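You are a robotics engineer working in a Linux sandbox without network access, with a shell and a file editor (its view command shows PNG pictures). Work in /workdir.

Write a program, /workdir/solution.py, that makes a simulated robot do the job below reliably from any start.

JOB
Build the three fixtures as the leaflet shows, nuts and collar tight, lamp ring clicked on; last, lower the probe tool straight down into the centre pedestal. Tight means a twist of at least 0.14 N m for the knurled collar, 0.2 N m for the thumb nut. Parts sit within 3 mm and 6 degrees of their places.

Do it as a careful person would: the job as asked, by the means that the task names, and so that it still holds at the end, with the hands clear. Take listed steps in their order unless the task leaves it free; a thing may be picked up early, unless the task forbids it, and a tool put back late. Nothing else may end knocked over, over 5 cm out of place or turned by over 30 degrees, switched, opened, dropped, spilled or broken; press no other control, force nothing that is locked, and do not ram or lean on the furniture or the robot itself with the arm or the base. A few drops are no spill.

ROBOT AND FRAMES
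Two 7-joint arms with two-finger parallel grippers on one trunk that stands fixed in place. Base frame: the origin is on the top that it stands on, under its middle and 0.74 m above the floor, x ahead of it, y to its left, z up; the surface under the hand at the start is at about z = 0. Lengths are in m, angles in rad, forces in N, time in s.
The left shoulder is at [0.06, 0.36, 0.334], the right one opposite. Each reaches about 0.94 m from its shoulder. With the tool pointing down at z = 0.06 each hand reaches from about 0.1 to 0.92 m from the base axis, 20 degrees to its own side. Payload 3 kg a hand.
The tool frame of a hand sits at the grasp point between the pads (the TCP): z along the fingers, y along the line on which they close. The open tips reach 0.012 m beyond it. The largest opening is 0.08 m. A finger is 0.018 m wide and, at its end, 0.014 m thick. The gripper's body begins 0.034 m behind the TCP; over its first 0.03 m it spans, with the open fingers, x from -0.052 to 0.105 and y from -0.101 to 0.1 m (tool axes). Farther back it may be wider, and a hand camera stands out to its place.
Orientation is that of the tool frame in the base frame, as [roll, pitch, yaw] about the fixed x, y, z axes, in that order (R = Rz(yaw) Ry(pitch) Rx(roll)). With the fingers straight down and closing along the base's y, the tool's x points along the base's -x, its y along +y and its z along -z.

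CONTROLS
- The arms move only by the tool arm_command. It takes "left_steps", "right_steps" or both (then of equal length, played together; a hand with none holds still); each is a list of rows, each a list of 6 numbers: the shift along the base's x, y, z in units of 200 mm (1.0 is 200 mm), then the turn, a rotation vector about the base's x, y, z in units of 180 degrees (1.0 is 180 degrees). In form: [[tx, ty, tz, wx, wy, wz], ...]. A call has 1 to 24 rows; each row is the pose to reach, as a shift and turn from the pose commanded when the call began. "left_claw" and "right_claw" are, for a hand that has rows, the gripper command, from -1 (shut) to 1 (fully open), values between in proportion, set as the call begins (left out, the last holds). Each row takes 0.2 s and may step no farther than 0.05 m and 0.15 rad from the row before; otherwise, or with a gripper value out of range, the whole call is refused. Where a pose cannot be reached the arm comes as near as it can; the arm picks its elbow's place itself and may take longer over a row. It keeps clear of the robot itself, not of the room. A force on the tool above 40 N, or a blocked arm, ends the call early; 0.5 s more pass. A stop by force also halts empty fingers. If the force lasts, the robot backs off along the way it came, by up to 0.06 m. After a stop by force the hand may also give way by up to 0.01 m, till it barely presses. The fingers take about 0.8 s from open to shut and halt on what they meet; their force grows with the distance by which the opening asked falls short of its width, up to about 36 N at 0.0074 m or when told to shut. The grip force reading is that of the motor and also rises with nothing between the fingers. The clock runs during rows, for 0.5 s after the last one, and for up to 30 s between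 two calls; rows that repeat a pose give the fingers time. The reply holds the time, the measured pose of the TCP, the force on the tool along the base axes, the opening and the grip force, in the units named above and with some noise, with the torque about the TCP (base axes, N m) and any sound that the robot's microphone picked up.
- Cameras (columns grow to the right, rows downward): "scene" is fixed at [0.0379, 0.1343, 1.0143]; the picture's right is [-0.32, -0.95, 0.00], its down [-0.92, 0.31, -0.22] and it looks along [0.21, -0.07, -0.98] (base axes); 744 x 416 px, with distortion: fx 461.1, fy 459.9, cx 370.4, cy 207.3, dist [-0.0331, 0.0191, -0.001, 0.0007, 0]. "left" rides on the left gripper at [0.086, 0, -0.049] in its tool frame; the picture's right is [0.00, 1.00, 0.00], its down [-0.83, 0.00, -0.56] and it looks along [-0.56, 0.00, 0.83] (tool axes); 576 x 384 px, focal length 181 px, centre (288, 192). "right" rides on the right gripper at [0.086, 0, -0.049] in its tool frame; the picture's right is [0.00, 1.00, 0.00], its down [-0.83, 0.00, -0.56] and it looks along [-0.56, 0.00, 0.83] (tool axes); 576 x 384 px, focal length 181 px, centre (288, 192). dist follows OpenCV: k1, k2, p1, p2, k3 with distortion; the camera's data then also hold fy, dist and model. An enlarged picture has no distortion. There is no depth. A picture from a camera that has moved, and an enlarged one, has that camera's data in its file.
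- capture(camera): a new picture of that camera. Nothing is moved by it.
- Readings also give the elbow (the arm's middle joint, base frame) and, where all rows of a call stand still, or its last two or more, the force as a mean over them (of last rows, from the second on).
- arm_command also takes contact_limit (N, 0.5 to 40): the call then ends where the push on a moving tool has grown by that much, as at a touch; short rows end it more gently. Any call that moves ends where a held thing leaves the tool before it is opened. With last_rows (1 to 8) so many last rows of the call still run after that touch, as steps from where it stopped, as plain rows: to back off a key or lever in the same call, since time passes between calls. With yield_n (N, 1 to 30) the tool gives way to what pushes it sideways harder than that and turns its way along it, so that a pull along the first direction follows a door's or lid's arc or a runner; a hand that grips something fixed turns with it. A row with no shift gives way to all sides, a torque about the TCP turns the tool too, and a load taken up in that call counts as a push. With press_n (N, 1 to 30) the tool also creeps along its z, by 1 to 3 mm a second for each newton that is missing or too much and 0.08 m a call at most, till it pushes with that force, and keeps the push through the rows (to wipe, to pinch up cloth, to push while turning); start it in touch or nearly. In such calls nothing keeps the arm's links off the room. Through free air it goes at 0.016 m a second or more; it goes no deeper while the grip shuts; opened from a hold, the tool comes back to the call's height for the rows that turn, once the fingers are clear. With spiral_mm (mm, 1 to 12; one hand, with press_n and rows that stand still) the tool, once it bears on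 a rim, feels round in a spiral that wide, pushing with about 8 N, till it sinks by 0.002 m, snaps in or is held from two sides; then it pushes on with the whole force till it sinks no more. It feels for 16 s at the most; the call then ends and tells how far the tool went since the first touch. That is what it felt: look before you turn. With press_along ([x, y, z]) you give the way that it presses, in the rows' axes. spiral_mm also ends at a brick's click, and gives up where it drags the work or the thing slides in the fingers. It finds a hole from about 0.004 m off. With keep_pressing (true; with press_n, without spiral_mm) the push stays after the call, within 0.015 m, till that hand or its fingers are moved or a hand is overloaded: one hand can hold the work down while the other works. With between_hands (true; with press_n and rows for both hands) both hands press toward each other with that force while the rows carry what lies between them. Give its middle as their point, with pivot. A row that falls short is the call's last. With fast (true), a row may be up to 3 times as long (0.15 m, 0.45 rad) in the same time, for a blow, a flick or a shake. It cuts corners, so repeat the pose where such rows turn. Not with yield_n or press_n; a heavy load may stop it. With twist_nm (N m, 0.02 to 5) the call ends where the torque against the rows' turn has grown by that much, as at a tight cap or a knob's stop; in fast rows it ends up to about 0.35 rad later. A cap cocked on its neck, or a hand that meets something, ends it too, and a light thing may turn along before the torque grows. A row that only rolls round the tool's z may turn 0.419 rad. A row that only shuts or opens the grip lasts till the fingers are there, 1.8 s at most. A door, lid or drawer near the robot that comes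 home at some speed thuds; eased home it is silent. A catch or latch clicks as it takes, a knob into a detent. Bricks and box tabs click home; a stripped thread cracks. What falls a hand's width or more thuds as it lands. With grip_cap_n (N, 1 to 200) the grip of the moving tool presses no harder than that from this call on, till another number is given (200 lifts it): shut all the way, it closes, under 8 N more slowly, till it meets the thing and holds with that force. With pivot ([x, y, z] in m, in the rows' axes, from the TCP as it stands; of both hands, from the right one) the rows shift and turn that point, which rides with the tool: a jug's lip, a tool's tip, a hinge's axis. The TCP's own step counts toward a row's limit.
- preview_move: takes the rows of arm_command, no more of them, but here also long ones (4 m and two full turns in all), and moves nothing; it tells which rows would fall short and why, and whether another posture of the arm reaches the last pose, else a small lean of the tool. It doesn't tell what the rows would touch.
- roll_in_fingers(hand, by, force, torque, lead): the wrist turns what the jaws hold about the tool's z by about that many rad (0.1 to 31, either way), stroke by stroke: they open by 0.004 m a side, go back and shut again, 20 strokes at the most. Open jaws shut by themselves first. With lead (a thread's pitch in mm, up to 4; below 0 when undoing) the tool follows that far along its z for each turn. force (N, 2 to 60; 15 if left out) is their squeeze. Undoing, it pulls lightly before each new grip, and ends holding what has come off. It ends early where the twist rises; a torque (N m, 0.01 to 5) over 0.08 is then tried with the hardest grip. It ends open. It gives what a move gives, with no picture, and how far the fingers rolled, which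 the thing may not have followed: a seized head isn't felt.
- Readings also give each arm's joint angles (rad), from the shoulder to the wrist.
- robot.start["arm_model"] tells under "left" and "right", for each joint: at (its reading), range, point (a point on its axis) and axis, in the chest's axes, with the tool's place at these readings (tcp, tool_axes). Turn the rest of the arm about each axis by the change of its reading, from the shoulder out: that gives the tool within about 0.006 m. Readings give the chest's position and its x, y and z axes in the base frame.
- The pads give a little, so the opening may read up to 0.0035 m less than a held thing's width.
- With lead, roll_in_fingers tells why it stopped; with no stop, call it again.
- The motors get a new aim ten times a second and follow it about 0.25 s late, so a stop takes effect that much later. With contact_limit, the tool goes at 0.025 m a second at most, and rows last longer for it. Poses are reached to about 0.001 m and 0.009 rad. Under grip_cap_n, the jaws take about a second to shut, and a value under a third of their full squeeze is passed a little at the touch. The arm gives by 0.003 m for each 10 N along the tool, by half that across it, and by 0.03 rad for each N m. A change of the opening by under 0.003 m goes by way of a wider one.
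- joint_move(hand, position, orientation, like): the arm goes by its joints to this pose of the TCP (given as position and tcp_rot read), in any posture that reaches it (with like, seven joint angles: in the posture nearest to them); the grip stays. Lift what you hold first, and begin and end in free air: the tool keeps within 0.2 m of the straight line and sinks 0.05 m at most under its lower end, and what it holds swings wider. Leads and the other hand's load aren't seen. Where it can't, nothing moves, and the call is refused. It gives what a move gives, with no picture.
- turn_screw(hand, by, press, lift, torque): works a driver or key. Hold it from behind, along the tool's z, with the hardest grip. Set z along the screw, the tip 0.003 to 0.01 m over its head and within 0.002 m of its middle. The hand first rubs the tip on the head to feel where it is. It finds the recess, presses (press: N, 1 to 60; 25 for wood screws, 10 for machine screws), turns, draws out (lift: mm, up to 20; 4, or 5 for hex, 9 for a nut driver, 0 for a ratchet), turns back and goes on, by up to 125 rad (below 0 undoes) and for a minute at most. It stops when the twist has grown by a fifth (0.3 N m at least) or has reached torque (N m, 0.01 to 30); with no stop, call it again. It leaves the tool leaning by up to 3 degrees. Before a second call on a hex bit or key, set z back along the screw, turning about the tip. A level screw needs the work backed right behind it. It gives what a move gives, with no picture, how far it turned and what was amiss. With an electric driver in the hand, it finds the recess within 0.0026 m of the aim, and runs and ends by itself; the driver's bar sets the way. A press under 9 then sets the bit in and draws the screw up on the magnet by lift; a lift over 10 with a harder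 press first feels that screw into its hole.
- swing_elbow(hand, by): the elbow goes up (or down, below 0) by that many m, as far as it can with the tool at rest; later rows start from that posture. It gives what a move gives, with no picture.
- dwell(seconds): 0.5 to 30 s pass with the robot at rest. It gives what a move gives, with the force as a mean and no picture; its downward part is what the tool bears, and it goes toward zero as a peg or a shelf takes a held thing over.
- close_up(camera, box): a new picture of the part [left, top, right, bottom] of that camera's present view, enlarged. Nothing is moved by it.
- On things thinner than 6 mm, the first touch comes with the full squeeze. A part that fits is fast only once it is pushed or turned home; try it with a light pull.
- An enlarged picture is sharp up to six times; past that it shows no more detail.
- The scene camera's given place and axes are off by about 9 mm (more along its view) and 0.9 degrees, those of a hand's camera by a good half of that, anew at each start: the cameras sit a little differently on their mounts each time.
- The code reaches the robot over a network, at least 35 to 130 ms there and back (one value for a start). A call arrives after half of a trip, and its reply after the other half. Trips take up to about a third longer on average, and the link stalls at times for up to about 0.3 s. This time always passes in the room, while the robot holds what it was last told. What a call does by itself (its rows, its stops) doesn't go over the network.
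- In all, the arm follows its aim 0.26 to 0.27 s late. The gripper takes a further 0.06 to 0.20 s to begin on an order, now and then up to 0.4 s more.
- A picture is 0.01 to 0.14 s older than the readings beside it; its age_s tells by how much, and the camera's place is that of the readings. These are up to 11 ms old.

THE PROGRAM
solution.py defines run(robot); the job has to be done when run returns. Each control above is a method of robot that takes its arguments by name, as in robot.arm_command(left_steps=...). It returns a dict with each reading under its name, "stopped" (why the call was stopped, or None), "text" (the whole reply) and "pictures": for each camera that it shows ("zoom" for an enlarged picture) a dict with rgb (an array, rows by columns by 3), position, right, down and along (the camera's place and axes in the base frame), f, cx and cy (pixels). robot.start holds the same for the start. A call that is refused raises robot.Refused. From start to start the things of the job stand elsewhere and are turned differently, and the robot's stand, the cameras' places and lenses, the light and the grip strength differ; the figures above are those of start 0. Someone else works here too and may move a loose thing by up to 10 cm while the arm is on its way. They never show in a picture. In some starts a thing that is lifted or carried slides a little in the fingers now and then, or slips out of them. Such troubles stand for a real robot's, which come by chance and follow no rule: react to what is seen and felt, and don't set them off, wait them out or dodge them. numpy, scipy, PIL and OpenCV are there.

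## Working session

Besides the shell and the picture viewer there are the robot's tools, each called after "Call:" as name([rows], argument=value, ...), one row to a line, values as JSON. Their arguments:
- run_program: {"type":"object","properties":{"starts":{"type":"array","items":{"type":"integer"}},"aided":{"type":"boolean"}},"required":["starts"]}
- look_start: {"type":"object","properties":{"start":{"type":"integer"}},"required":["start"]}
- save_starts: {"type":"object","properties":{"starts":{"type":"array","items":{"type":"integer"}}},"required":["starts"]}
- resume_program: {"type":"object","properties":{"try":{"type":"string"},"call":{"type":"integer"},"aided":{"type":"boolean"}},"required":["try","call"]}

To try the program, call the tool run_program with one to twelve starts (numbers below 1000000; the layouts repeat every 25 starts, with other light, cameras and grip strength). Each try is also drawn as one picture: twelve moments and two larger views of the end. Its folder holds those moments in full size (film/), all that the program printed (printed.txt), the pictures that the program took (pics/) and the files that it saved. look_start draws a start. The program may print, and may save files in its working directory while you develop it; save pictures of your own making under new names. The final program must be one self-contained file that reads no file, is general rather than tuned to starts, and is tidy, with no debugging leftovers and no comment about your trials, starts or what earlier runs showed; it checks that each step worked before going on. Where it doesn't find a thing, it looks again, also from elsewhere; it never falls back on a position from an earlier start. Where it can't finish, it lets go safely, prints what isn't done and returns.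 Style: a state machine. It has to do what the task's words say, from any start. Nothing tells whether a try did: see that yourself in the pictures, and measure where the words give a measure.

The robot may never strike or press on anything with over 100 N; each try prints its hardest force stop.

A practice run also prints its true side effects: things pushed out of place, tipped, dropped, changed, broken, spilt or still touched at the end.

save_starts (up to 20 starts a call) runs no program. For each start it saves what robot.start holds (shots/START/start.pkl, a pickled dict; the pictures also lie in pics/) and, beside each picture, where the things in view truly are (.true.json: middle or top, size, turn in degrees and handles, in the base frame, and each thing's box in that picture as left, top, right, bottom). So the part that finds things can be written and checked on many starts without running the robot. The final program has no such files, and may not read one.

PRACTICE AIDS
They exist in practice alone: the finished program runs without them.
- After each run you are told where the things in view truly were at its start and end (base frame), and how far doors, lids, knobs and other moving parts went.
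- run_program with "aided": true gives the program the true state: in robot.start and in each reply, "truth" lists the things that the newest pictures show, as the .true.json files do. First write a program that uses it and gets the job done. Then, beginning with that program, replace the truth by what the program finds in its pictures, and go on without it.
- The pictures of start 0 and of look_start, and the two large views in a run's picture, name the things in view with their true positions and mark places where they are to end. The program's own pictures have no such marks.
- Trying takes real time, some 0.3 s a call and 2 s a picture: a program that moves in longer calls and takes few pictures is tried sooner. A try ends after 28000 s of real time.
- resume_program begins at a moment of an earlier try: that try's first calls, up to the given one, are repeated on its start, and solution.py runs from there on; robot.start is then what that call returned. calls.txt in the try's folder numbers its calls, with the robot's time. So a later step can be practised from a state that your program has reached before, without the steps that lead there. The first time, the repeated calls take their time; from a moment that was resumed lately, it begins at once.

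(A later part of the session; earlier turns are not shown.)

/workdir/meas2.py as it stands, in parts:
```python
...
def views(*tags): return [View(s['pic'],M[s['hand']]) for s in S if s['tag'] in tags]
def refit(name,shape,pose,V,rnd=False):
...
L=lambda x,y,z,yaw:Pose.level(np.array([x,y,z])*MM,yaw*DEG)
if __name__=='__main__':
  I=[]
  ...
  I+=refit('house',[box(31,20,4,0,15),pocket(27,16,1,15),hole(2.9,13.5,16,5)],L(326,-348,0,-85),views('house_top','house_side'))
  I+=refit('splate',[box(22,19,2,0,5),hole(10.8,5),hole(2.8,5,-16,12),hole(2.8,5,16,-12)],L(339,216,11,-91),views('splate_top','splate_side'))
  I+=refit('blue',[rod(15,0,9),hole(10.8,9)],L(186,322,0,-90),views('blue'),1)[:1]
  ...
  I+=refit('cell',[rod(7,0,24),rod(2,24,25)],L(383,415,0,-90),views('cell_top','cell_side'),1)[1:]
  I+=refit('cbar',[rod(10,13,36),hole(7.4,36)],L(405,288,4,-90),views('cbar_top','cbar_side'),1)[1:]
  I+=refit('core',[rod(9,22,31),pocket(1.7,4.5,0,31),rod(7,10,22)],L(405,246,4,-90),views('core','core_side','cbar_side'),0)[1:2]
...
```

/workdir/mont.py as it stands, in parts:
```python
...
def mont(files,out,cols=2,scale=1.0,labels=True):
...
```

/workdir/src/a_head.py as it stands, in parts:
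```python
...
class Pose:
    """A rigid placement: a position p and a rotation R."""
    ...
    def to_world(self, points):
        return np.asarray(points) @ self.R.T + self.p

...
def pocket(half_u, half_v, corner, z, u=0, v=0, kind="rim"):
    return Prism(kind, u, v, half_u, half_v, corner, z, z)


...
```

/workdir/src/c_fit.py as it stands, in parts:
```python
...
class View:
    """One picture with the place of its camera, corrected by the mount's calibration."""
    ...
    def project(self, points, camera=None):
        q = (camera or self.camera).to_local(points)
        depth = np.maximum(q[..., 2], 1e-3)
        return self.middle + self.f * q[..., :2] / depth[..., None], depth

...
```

View /workdir/v/a.png

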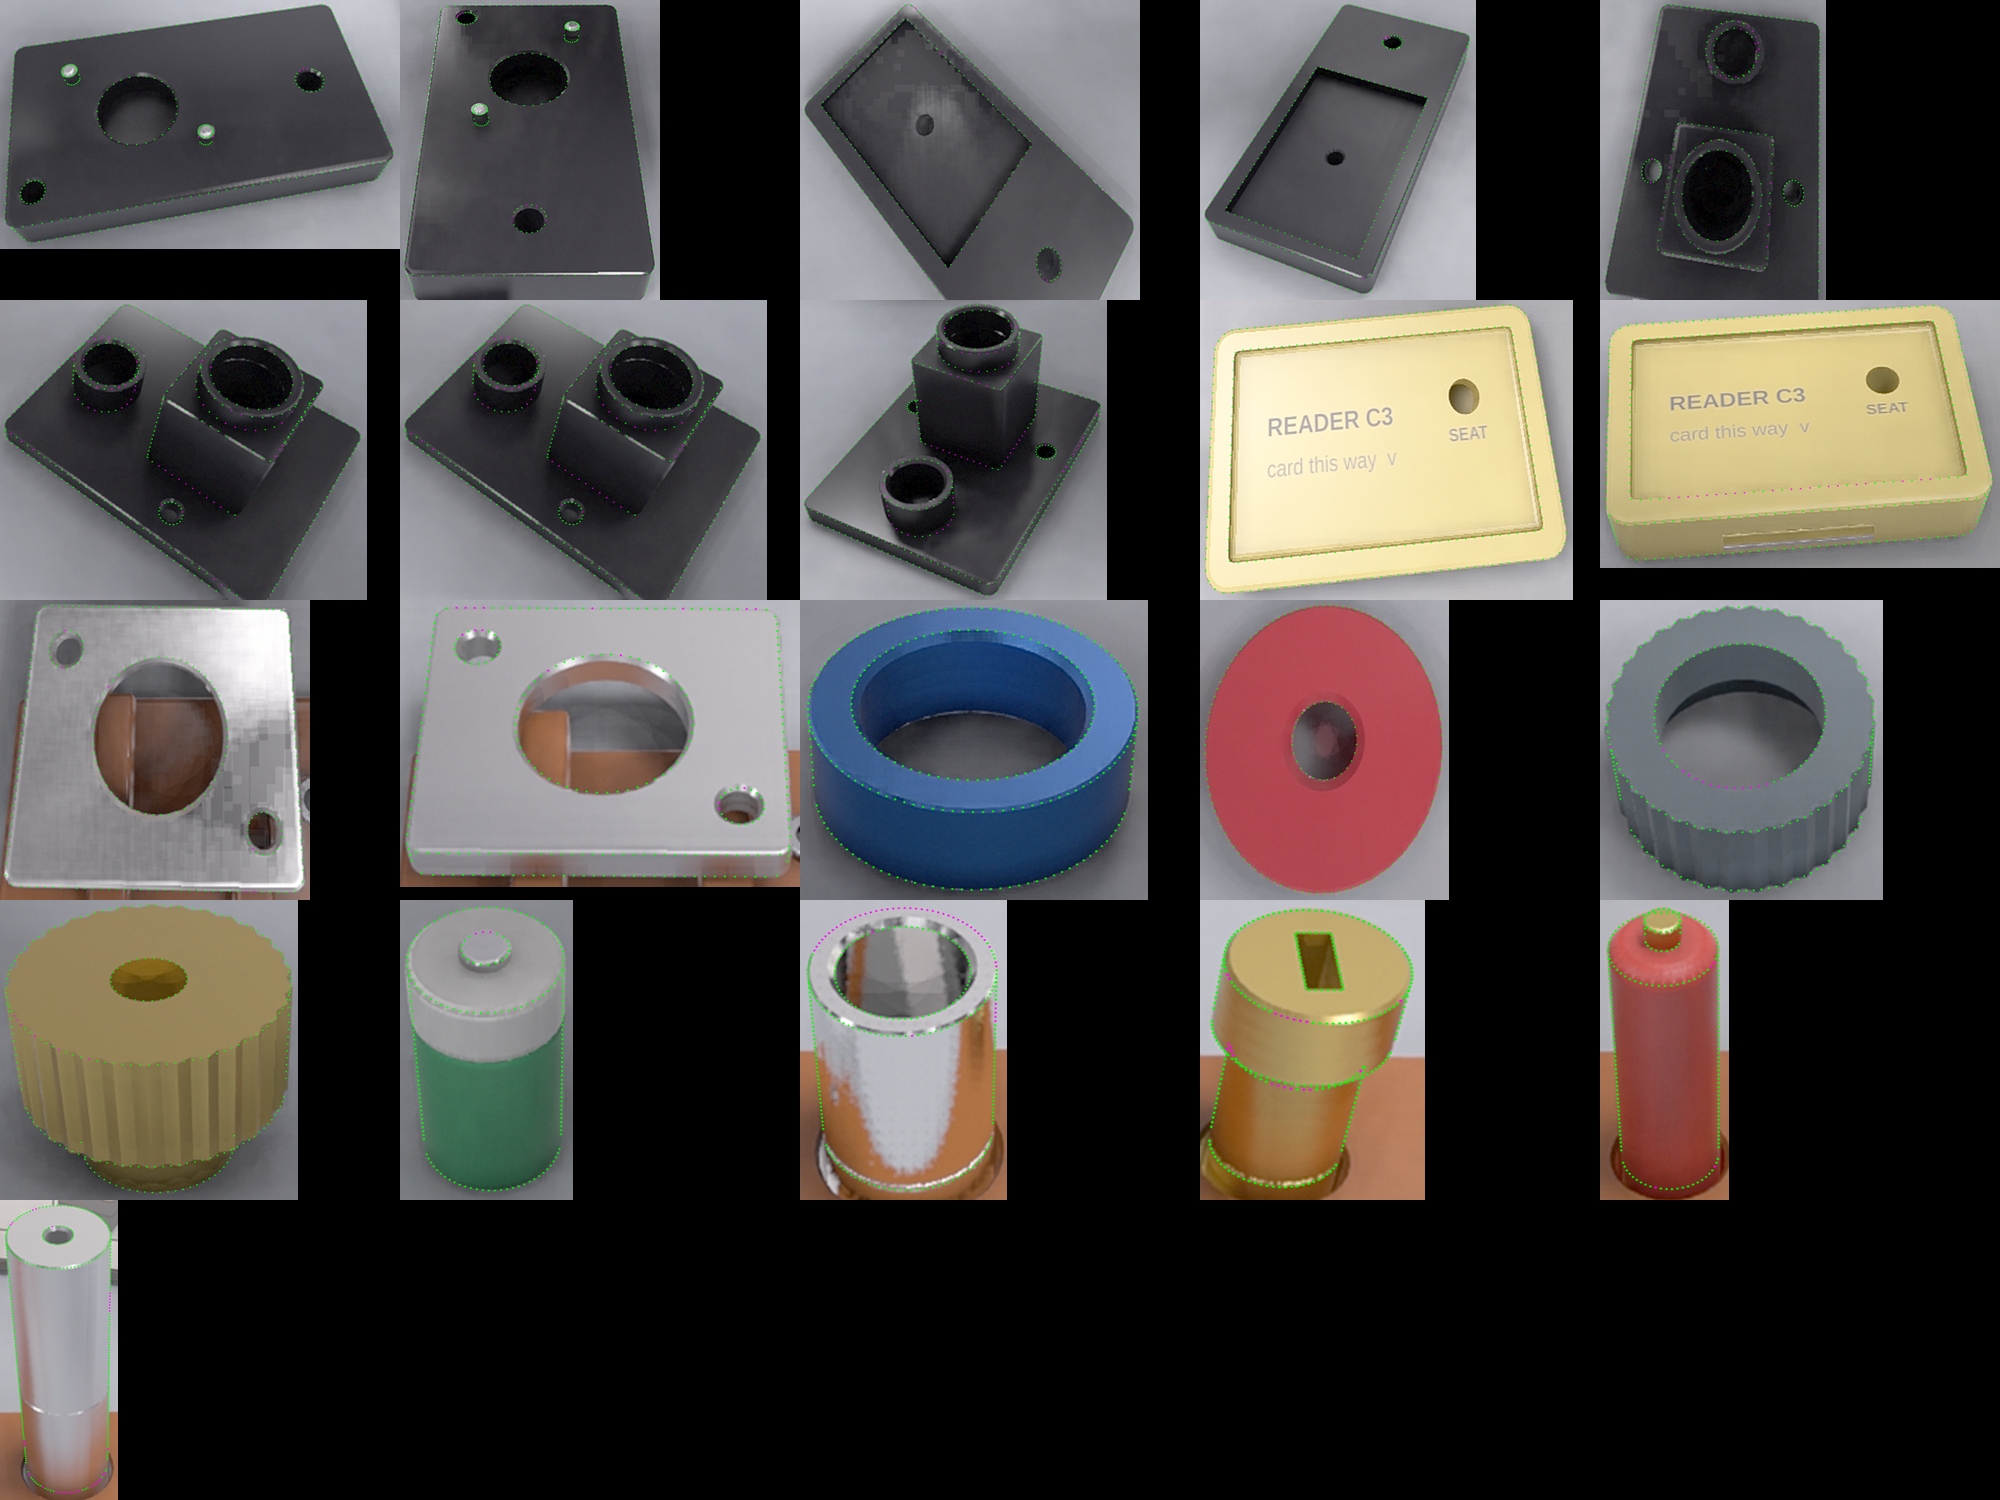

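```bash
cd /workdir; cat > meas3.py <<'EOF'
from meas2 import *
def plane(v,o,U,W,hu,w0,w1,res,g=0.6,step=5):
    us=np.arange(-hu,hu,res);ws=np.arange(w1,w0,-res)
    P=np.array(o)*MM+us[None,:,None]*np.array(U)*MM+ws[:,None,None]*np.array(W)*MM
    uv=v.project(P)[0].astype(np.float32)
    im=cv2.remap((255*(v.rgb/255)**g).astype(np.uint8),uv,None,cv2.INTER_CUBIC)
    for k in range(-200,200,step):
        c=int(round((k+hu)/res)); r=int(round((w1-k)/res))
        if 0<=c<im.shape[1]:
            im[::6,c]=(0,255,0)
            if k%10==0: cv2.putText(im,str(k),(c,10),0,0.35,(255,255,0))
        if 0<=r<im.shape[0]:
            im[r,::6]=(0,255,0)
            if k%10==0: cv2.putText(im,str(k),(0,r),0,0.35,(255,255,0))
    return Image.fromarray(im)
if __name__=='__main__':
    I=[plane(views(t)[0],(395,y,0),(0,-1,0),(0,0,1),40,10,90,1/6) for t,y in(('probe_side',-269),('key_side',-325),('stylus_side',-381))]
    I+=[plane(views('stylus_side')[0],(389,-381,0),(0,-1,0),(0,0,1),48,-10,60,1/5)]
    I+=[plane(views(t)[0],(405,y,z),(0,-1,0),(1,0,0),40,-25,25,1/6) for t,y,z in(('probe_top',-269,79),('stylus_top',-381,81),('cbar_top',288,14))]
    I+=[plane(views('splate_side')[0],(333,210,4),(0,-1,0),(1,0,0),40,-25,25,1/6)]
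    mont(I,'v/a.png',4)
    PL=L(311,-52.3,0,-89.9)
    V=views('platez')
    for nm,sh in (('pins',[pocket(46.7,26.7,0,12,-120,0,'line'),rod(2.5,12,22,-160,-18),rod(3,12,38,-88,0)]),('pins2',[pocket(31.75,40.8,0,12,-2,11,'line'),rod(2.5,12,22,-24.5,0),rod(2.5,12,22,20.5,0)]),('pins3',[pocket(52.75,26.7,0,12,120,0,'line'),rod(2.5,12,20,104,0),rod(3,12,38,156,0)])):
        c=PL.to_world(np.r_[sh[0].centre,0.012]); VV=[v for v in V if np.abs(v.project(c)[0]-[288,192]).max()<90][:5]
        refit(nm,sh,PL,VV)
    refit('outl',[pocket(31.75,40.8,0,12,-2,11,'line'),box(178,58,1,0,12,-2,0)],PL,V[3:6]+V[15:18])
EOF
python3 meas3.py | cut -c1-250
```

```text
pins ['(310.9 -52.4 -0.2 yaw -90.0 tilt 0.0)0.85', '(311.1 -52.2 -0.4 yaw -89.9 tilt 0.0)0.89', '(310.1 -52.5 -0.3 yaw -90.0 tilt 0.0)0.82', '(310.8 -52.2 -0.0 yaw -89.9 tilt 0.0)0.77', '(311.0 -51.8 -0.3 yaw -89.9 tilt 0.0)0.76']
     line [-120.   -0.] [46.52 26.61] 12.32 12.32
     solid [-159.98  -17.8 ] [2.46 2.46] 12.48 20.54
     solid [-88.35   0.  ] [2.89 2.89] 12.70 36.89
pins2 ['(311.2 -52.1 -0.2 yaw -89.9 tilt 0.0)0.92', '(311.2 -52.1 -0.1 yaw -89.9 tilt 0.0)0.90', '(311.1 -52.0 -0.3 yaw -89.9 tilt 0.0)0.91', '(310.4 -52.3 -0.3 yaw -89.8 tilt 0.0)0.90', '(311.0 -52.2 -0.0 yaw -89.8 tilt 0.0)0.70']
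     line [-2. 11.] [31.62 40.65] 12.58 12.58
     solid [-24.35   0.1 ] [2.44 2.44] 12.73 21.80
     solid [20.03  0.06] [2.44 2.44] 12.71 22.02
pins3 ['(311.2 -51.6 -0.2 yaw -90.0 tilt 0.0)0.78', '(310.3 -51.8 -0.1 yaw -89.9 tilt 0.0)0.70', '(311.0 -52.8 0.1 yaw -89.9 tilt 0.0)0.35', '(311.1 -51.9 -0.1 yaw -90.0 tilt 0.0)0.67', '(311.1 -52.1 -0.2 yaw -89.9 tilt 0.0)0.82']
     line [120.  -0.] [52.66 26.67] 12.07 12.07
     solid [103.89   0.1 ] [2.48 2.48] 12.18 19.42
     solid [156.78   0.06] [2.95 2.95] 10.99 37.89
outl ['(311.4 -52.0 0.1 yaw -89.9 tilt 0.0)0.95', '(311.5 -51.9 0.1 yaw -89.8 tilt 0.0)0.78', '(311.4 -51.8 0.0 yaw -89.9 tilt 0.0)1.00', '(311.2 -52.3 -0.4 yaw -89.9 tilt 0.0)0.85', '(311.1 -52.2 -0.2 yaw -89.8 tilt 0.0)0.69', '(310.5 -51.8 0.5 yaw 
     line [-2. 11.] [31.65 40.71] 12.00 12.00
     solid [-1.93  0.65] [178.3   58.22] -0.00 11.50
```

View /workdir/v/a.png

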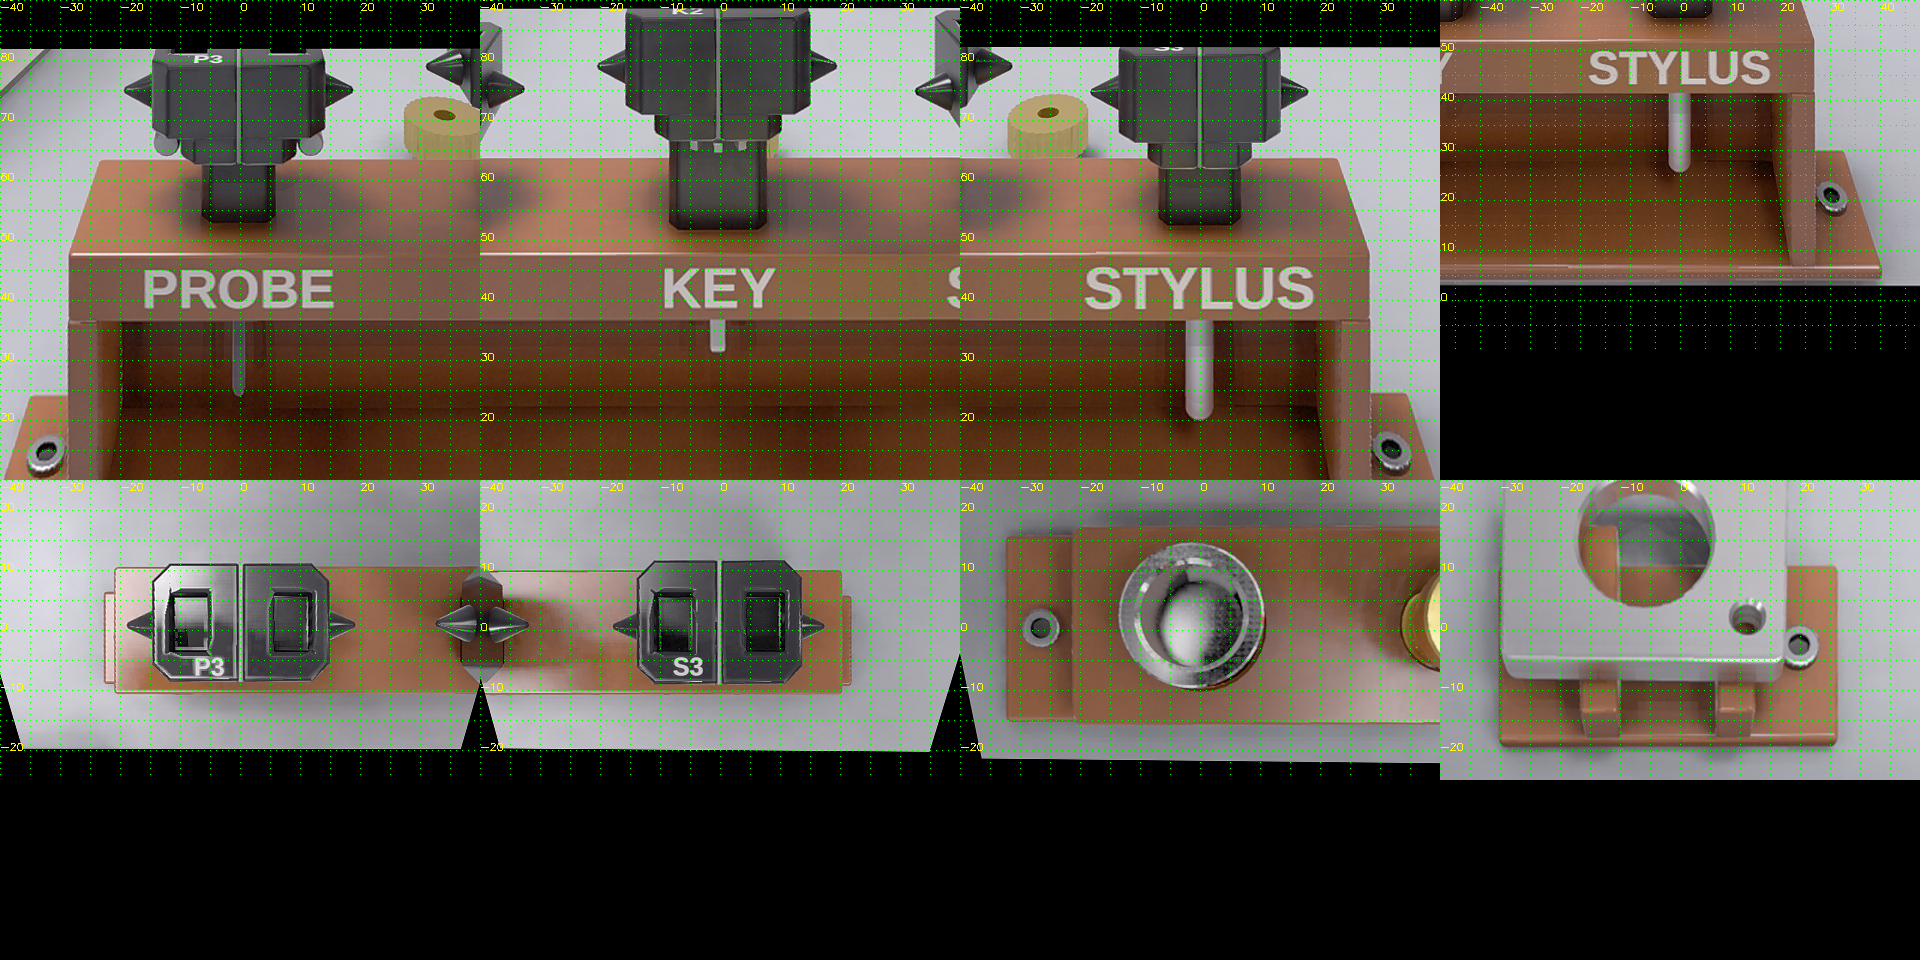

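```bash
cd /workdir; cat > meas4.py <<'EOF'
from meas3 import *
I=[]
I+=refit('probe',[box(14.5,10,3.5,51,64),box(9,8,2,47,51),box(6,6,1.5,35,47),pocket(4,6,0.5,64,-8),pocket(4,6,0.5,64,8),rod(1,0,18),box(84,14,0,24,35,56,kind='bulk')],L(405,-269,15,-90),views('probe_top','probe_side'))
I+=refit('key',[box(15.7,10.5,3.5,45,61),box(10.5,9,2,39,45),box(8,8,1.5,24,39),pocket(4,6,0.5,61,-9),pocket(4,6,0.5,61,9),box(1.3,4,0,0,8),box(84,14,0,13,24,0,kind='bulk')],L(405,-325,26,-90),views('key_top','key_side'))
I+=refit('stylus',[box(13.7,10.4,3.5,54,69),box(8.5,8,2,49,54),box(6.7,6.7,1.5,38,49),pocket(4,6,0.5,69,-7.5),pocket(4,6,0.5,69,7.5),rod(2.4,0,21),box(84,14,0,27,38,-56,kind='bulk')],L(405,-381,12,-90),views('stylus_top','stylus_side'))
I+=refit('trackr',[box(84,14,0,39,50),box(96,14,0,0,3)],L(405,-325,0,-90),views('stylus_top','stylus_side','probe_top','probe_side','nest_top'))[-1:]
I+=refit('prack',[box(85,16.3,0.5,3,14),box(98,16.3,0,0,3)],L(405,225,0,-90),views('cbar_top','cbar_side','pbar_top','pbar_side','spring_side'))[3:4]
mont(I,'v/b.png',4)
J=[]
for s in S:
    if s['tag']=='fing' and s['open']>0.01:
        v=View(s['pic'],M['left']); o=s['open']*500
        NOM=Pose([0.086,0,-0.049],np.array([[0,1,0],[-0.8273,0,-0.5617],[-0.5617,0,0.8273]]).T)
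        T=v.given*NOM.inv(); print(o)
        if 15<o<25:
            J.append(plane(v,T.to_world([0.009,0,0])*1000,T.R[:,1],-T.R[:,2],50,-20,40,1/9))
            J.append(plane(v,T.to_world([0,o/1000,0])*1000,T.R[:,0],-T.R[:,2],20,-20,40,1/9))
mont(J+[Image.open('v/b.png').resize((1000,375))],'v/a.png',2)
EOF
python3 meas4.py | cut -c1-200
```

```text
probe ['(406.4 -269.3 15.0 yaw -90.4 tilt 0.0)0.81', '(406.1 -268.5 15.0 yaw -91.6 tilt 0.0)0.74']
     solid [ 0. -0.] [14.58  9.82] 51.79 63.90
     solid [-0.51 -0.12] [9.15 7.72] 46.65 50.81
     solid [0.18 0.11] [6.35 6.35] 35.46 47.00
     rim [-8.68 -0.01] [3.55 5.61] 64.15 64.15
     rim [8.07 0.03] [4.02 5.94] 64.23 64.23
     solid [0.23 0.41] [1.21 1.21] 1.26 18.00
     bulk [56.  0.] [84. 14.] 24.00 35.00
key ['(406.0 -325.3 26.0 yaw -91.5 tilt 0.0)0.82', '(405.4 -324.7 26.2 yaw -88.5 tilt 0.0)0.84']
     solid [-0. -0.] [15.71 10.77] 45.25 61.39
     solid [0.02 0.14] [10.85  9.12] 39.85 45.00
     solid [0.03 0.22] [8.36 8.36] 24.56 39.38
     rim [-9.57  0.19] [3.8  5.88] 61.11 61.11
     rim [ 9.49 -0.1 ] [3.79 5.61] 61.01 61.01
     solid [0.03 0.12] [1.33 3.88] 0.34 8.00
     bulk [-0.  0.] [84. 14.] 13.00 24.00
stylus ['(406.4 -380.7 11.9 yaw -90.5 tilt 0.0)0.88', '(405.9 -380.8 11.9 yaw -91.4 tilt 0.0)0.91']
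     solid [0. 0.] [13.84 10.35] 53.61 68.48
     solid [-0.01 -0.08] [8.87 9.  ] 49.01 54.00
     solid [-0.01 -0.05] [7.11 7.11] 37.89 49.00
     rim [-7.56 -0.24] [4.02 5.75] 68.94 68.94
     rim [7.57 0.11] [3.73 5.71] 68.97 68.97
     solid [-0.06  0.11] [2.44 2.44] 0.33 21.00
     bulk [-56.  -0.] [84. 14.] 27.00 38.00
trackr ['(406.4 -323.3 -0.2 yaw -90.0 tilt 0.0)0.92', '(407.1 -323.1 -0.3 yaw -89.2 tilt 0.0)0.68', '(406.4 -326.6 -0.1 yaw -89.9 tilt 0.0)0.78', '(405.9 -324.6 -0.4 yaw -89.9 tilt 0.0)0.72', '(405.2 
     solid [0. 0.] [84.04 14.01] 38.36 48.90
     solid [ -0.29 -14.83] [92.87 12.97] 16.88 17.00
prack ['(406.2 225.4 0.1 yaw -89.8 tilt 0.0)0.89', '(402.9 224.4 -0.0 yaw -90.9 tilt 0.0)0.70', '(402.9 224.0 0.1 yaw -89.9 tilt 0.0)0.77', '(405.7 226.8 0.1 yaw -90.1 tilt 0.0)0.85', '(402.7 225.5 -0
     solid [0. 0.] [84.52 16.47] 2.74 13.44
     solid [-0.05  0.01] [98.48 16.67] 1.61 3.02
40.099999999999994
20.1
10.05
```

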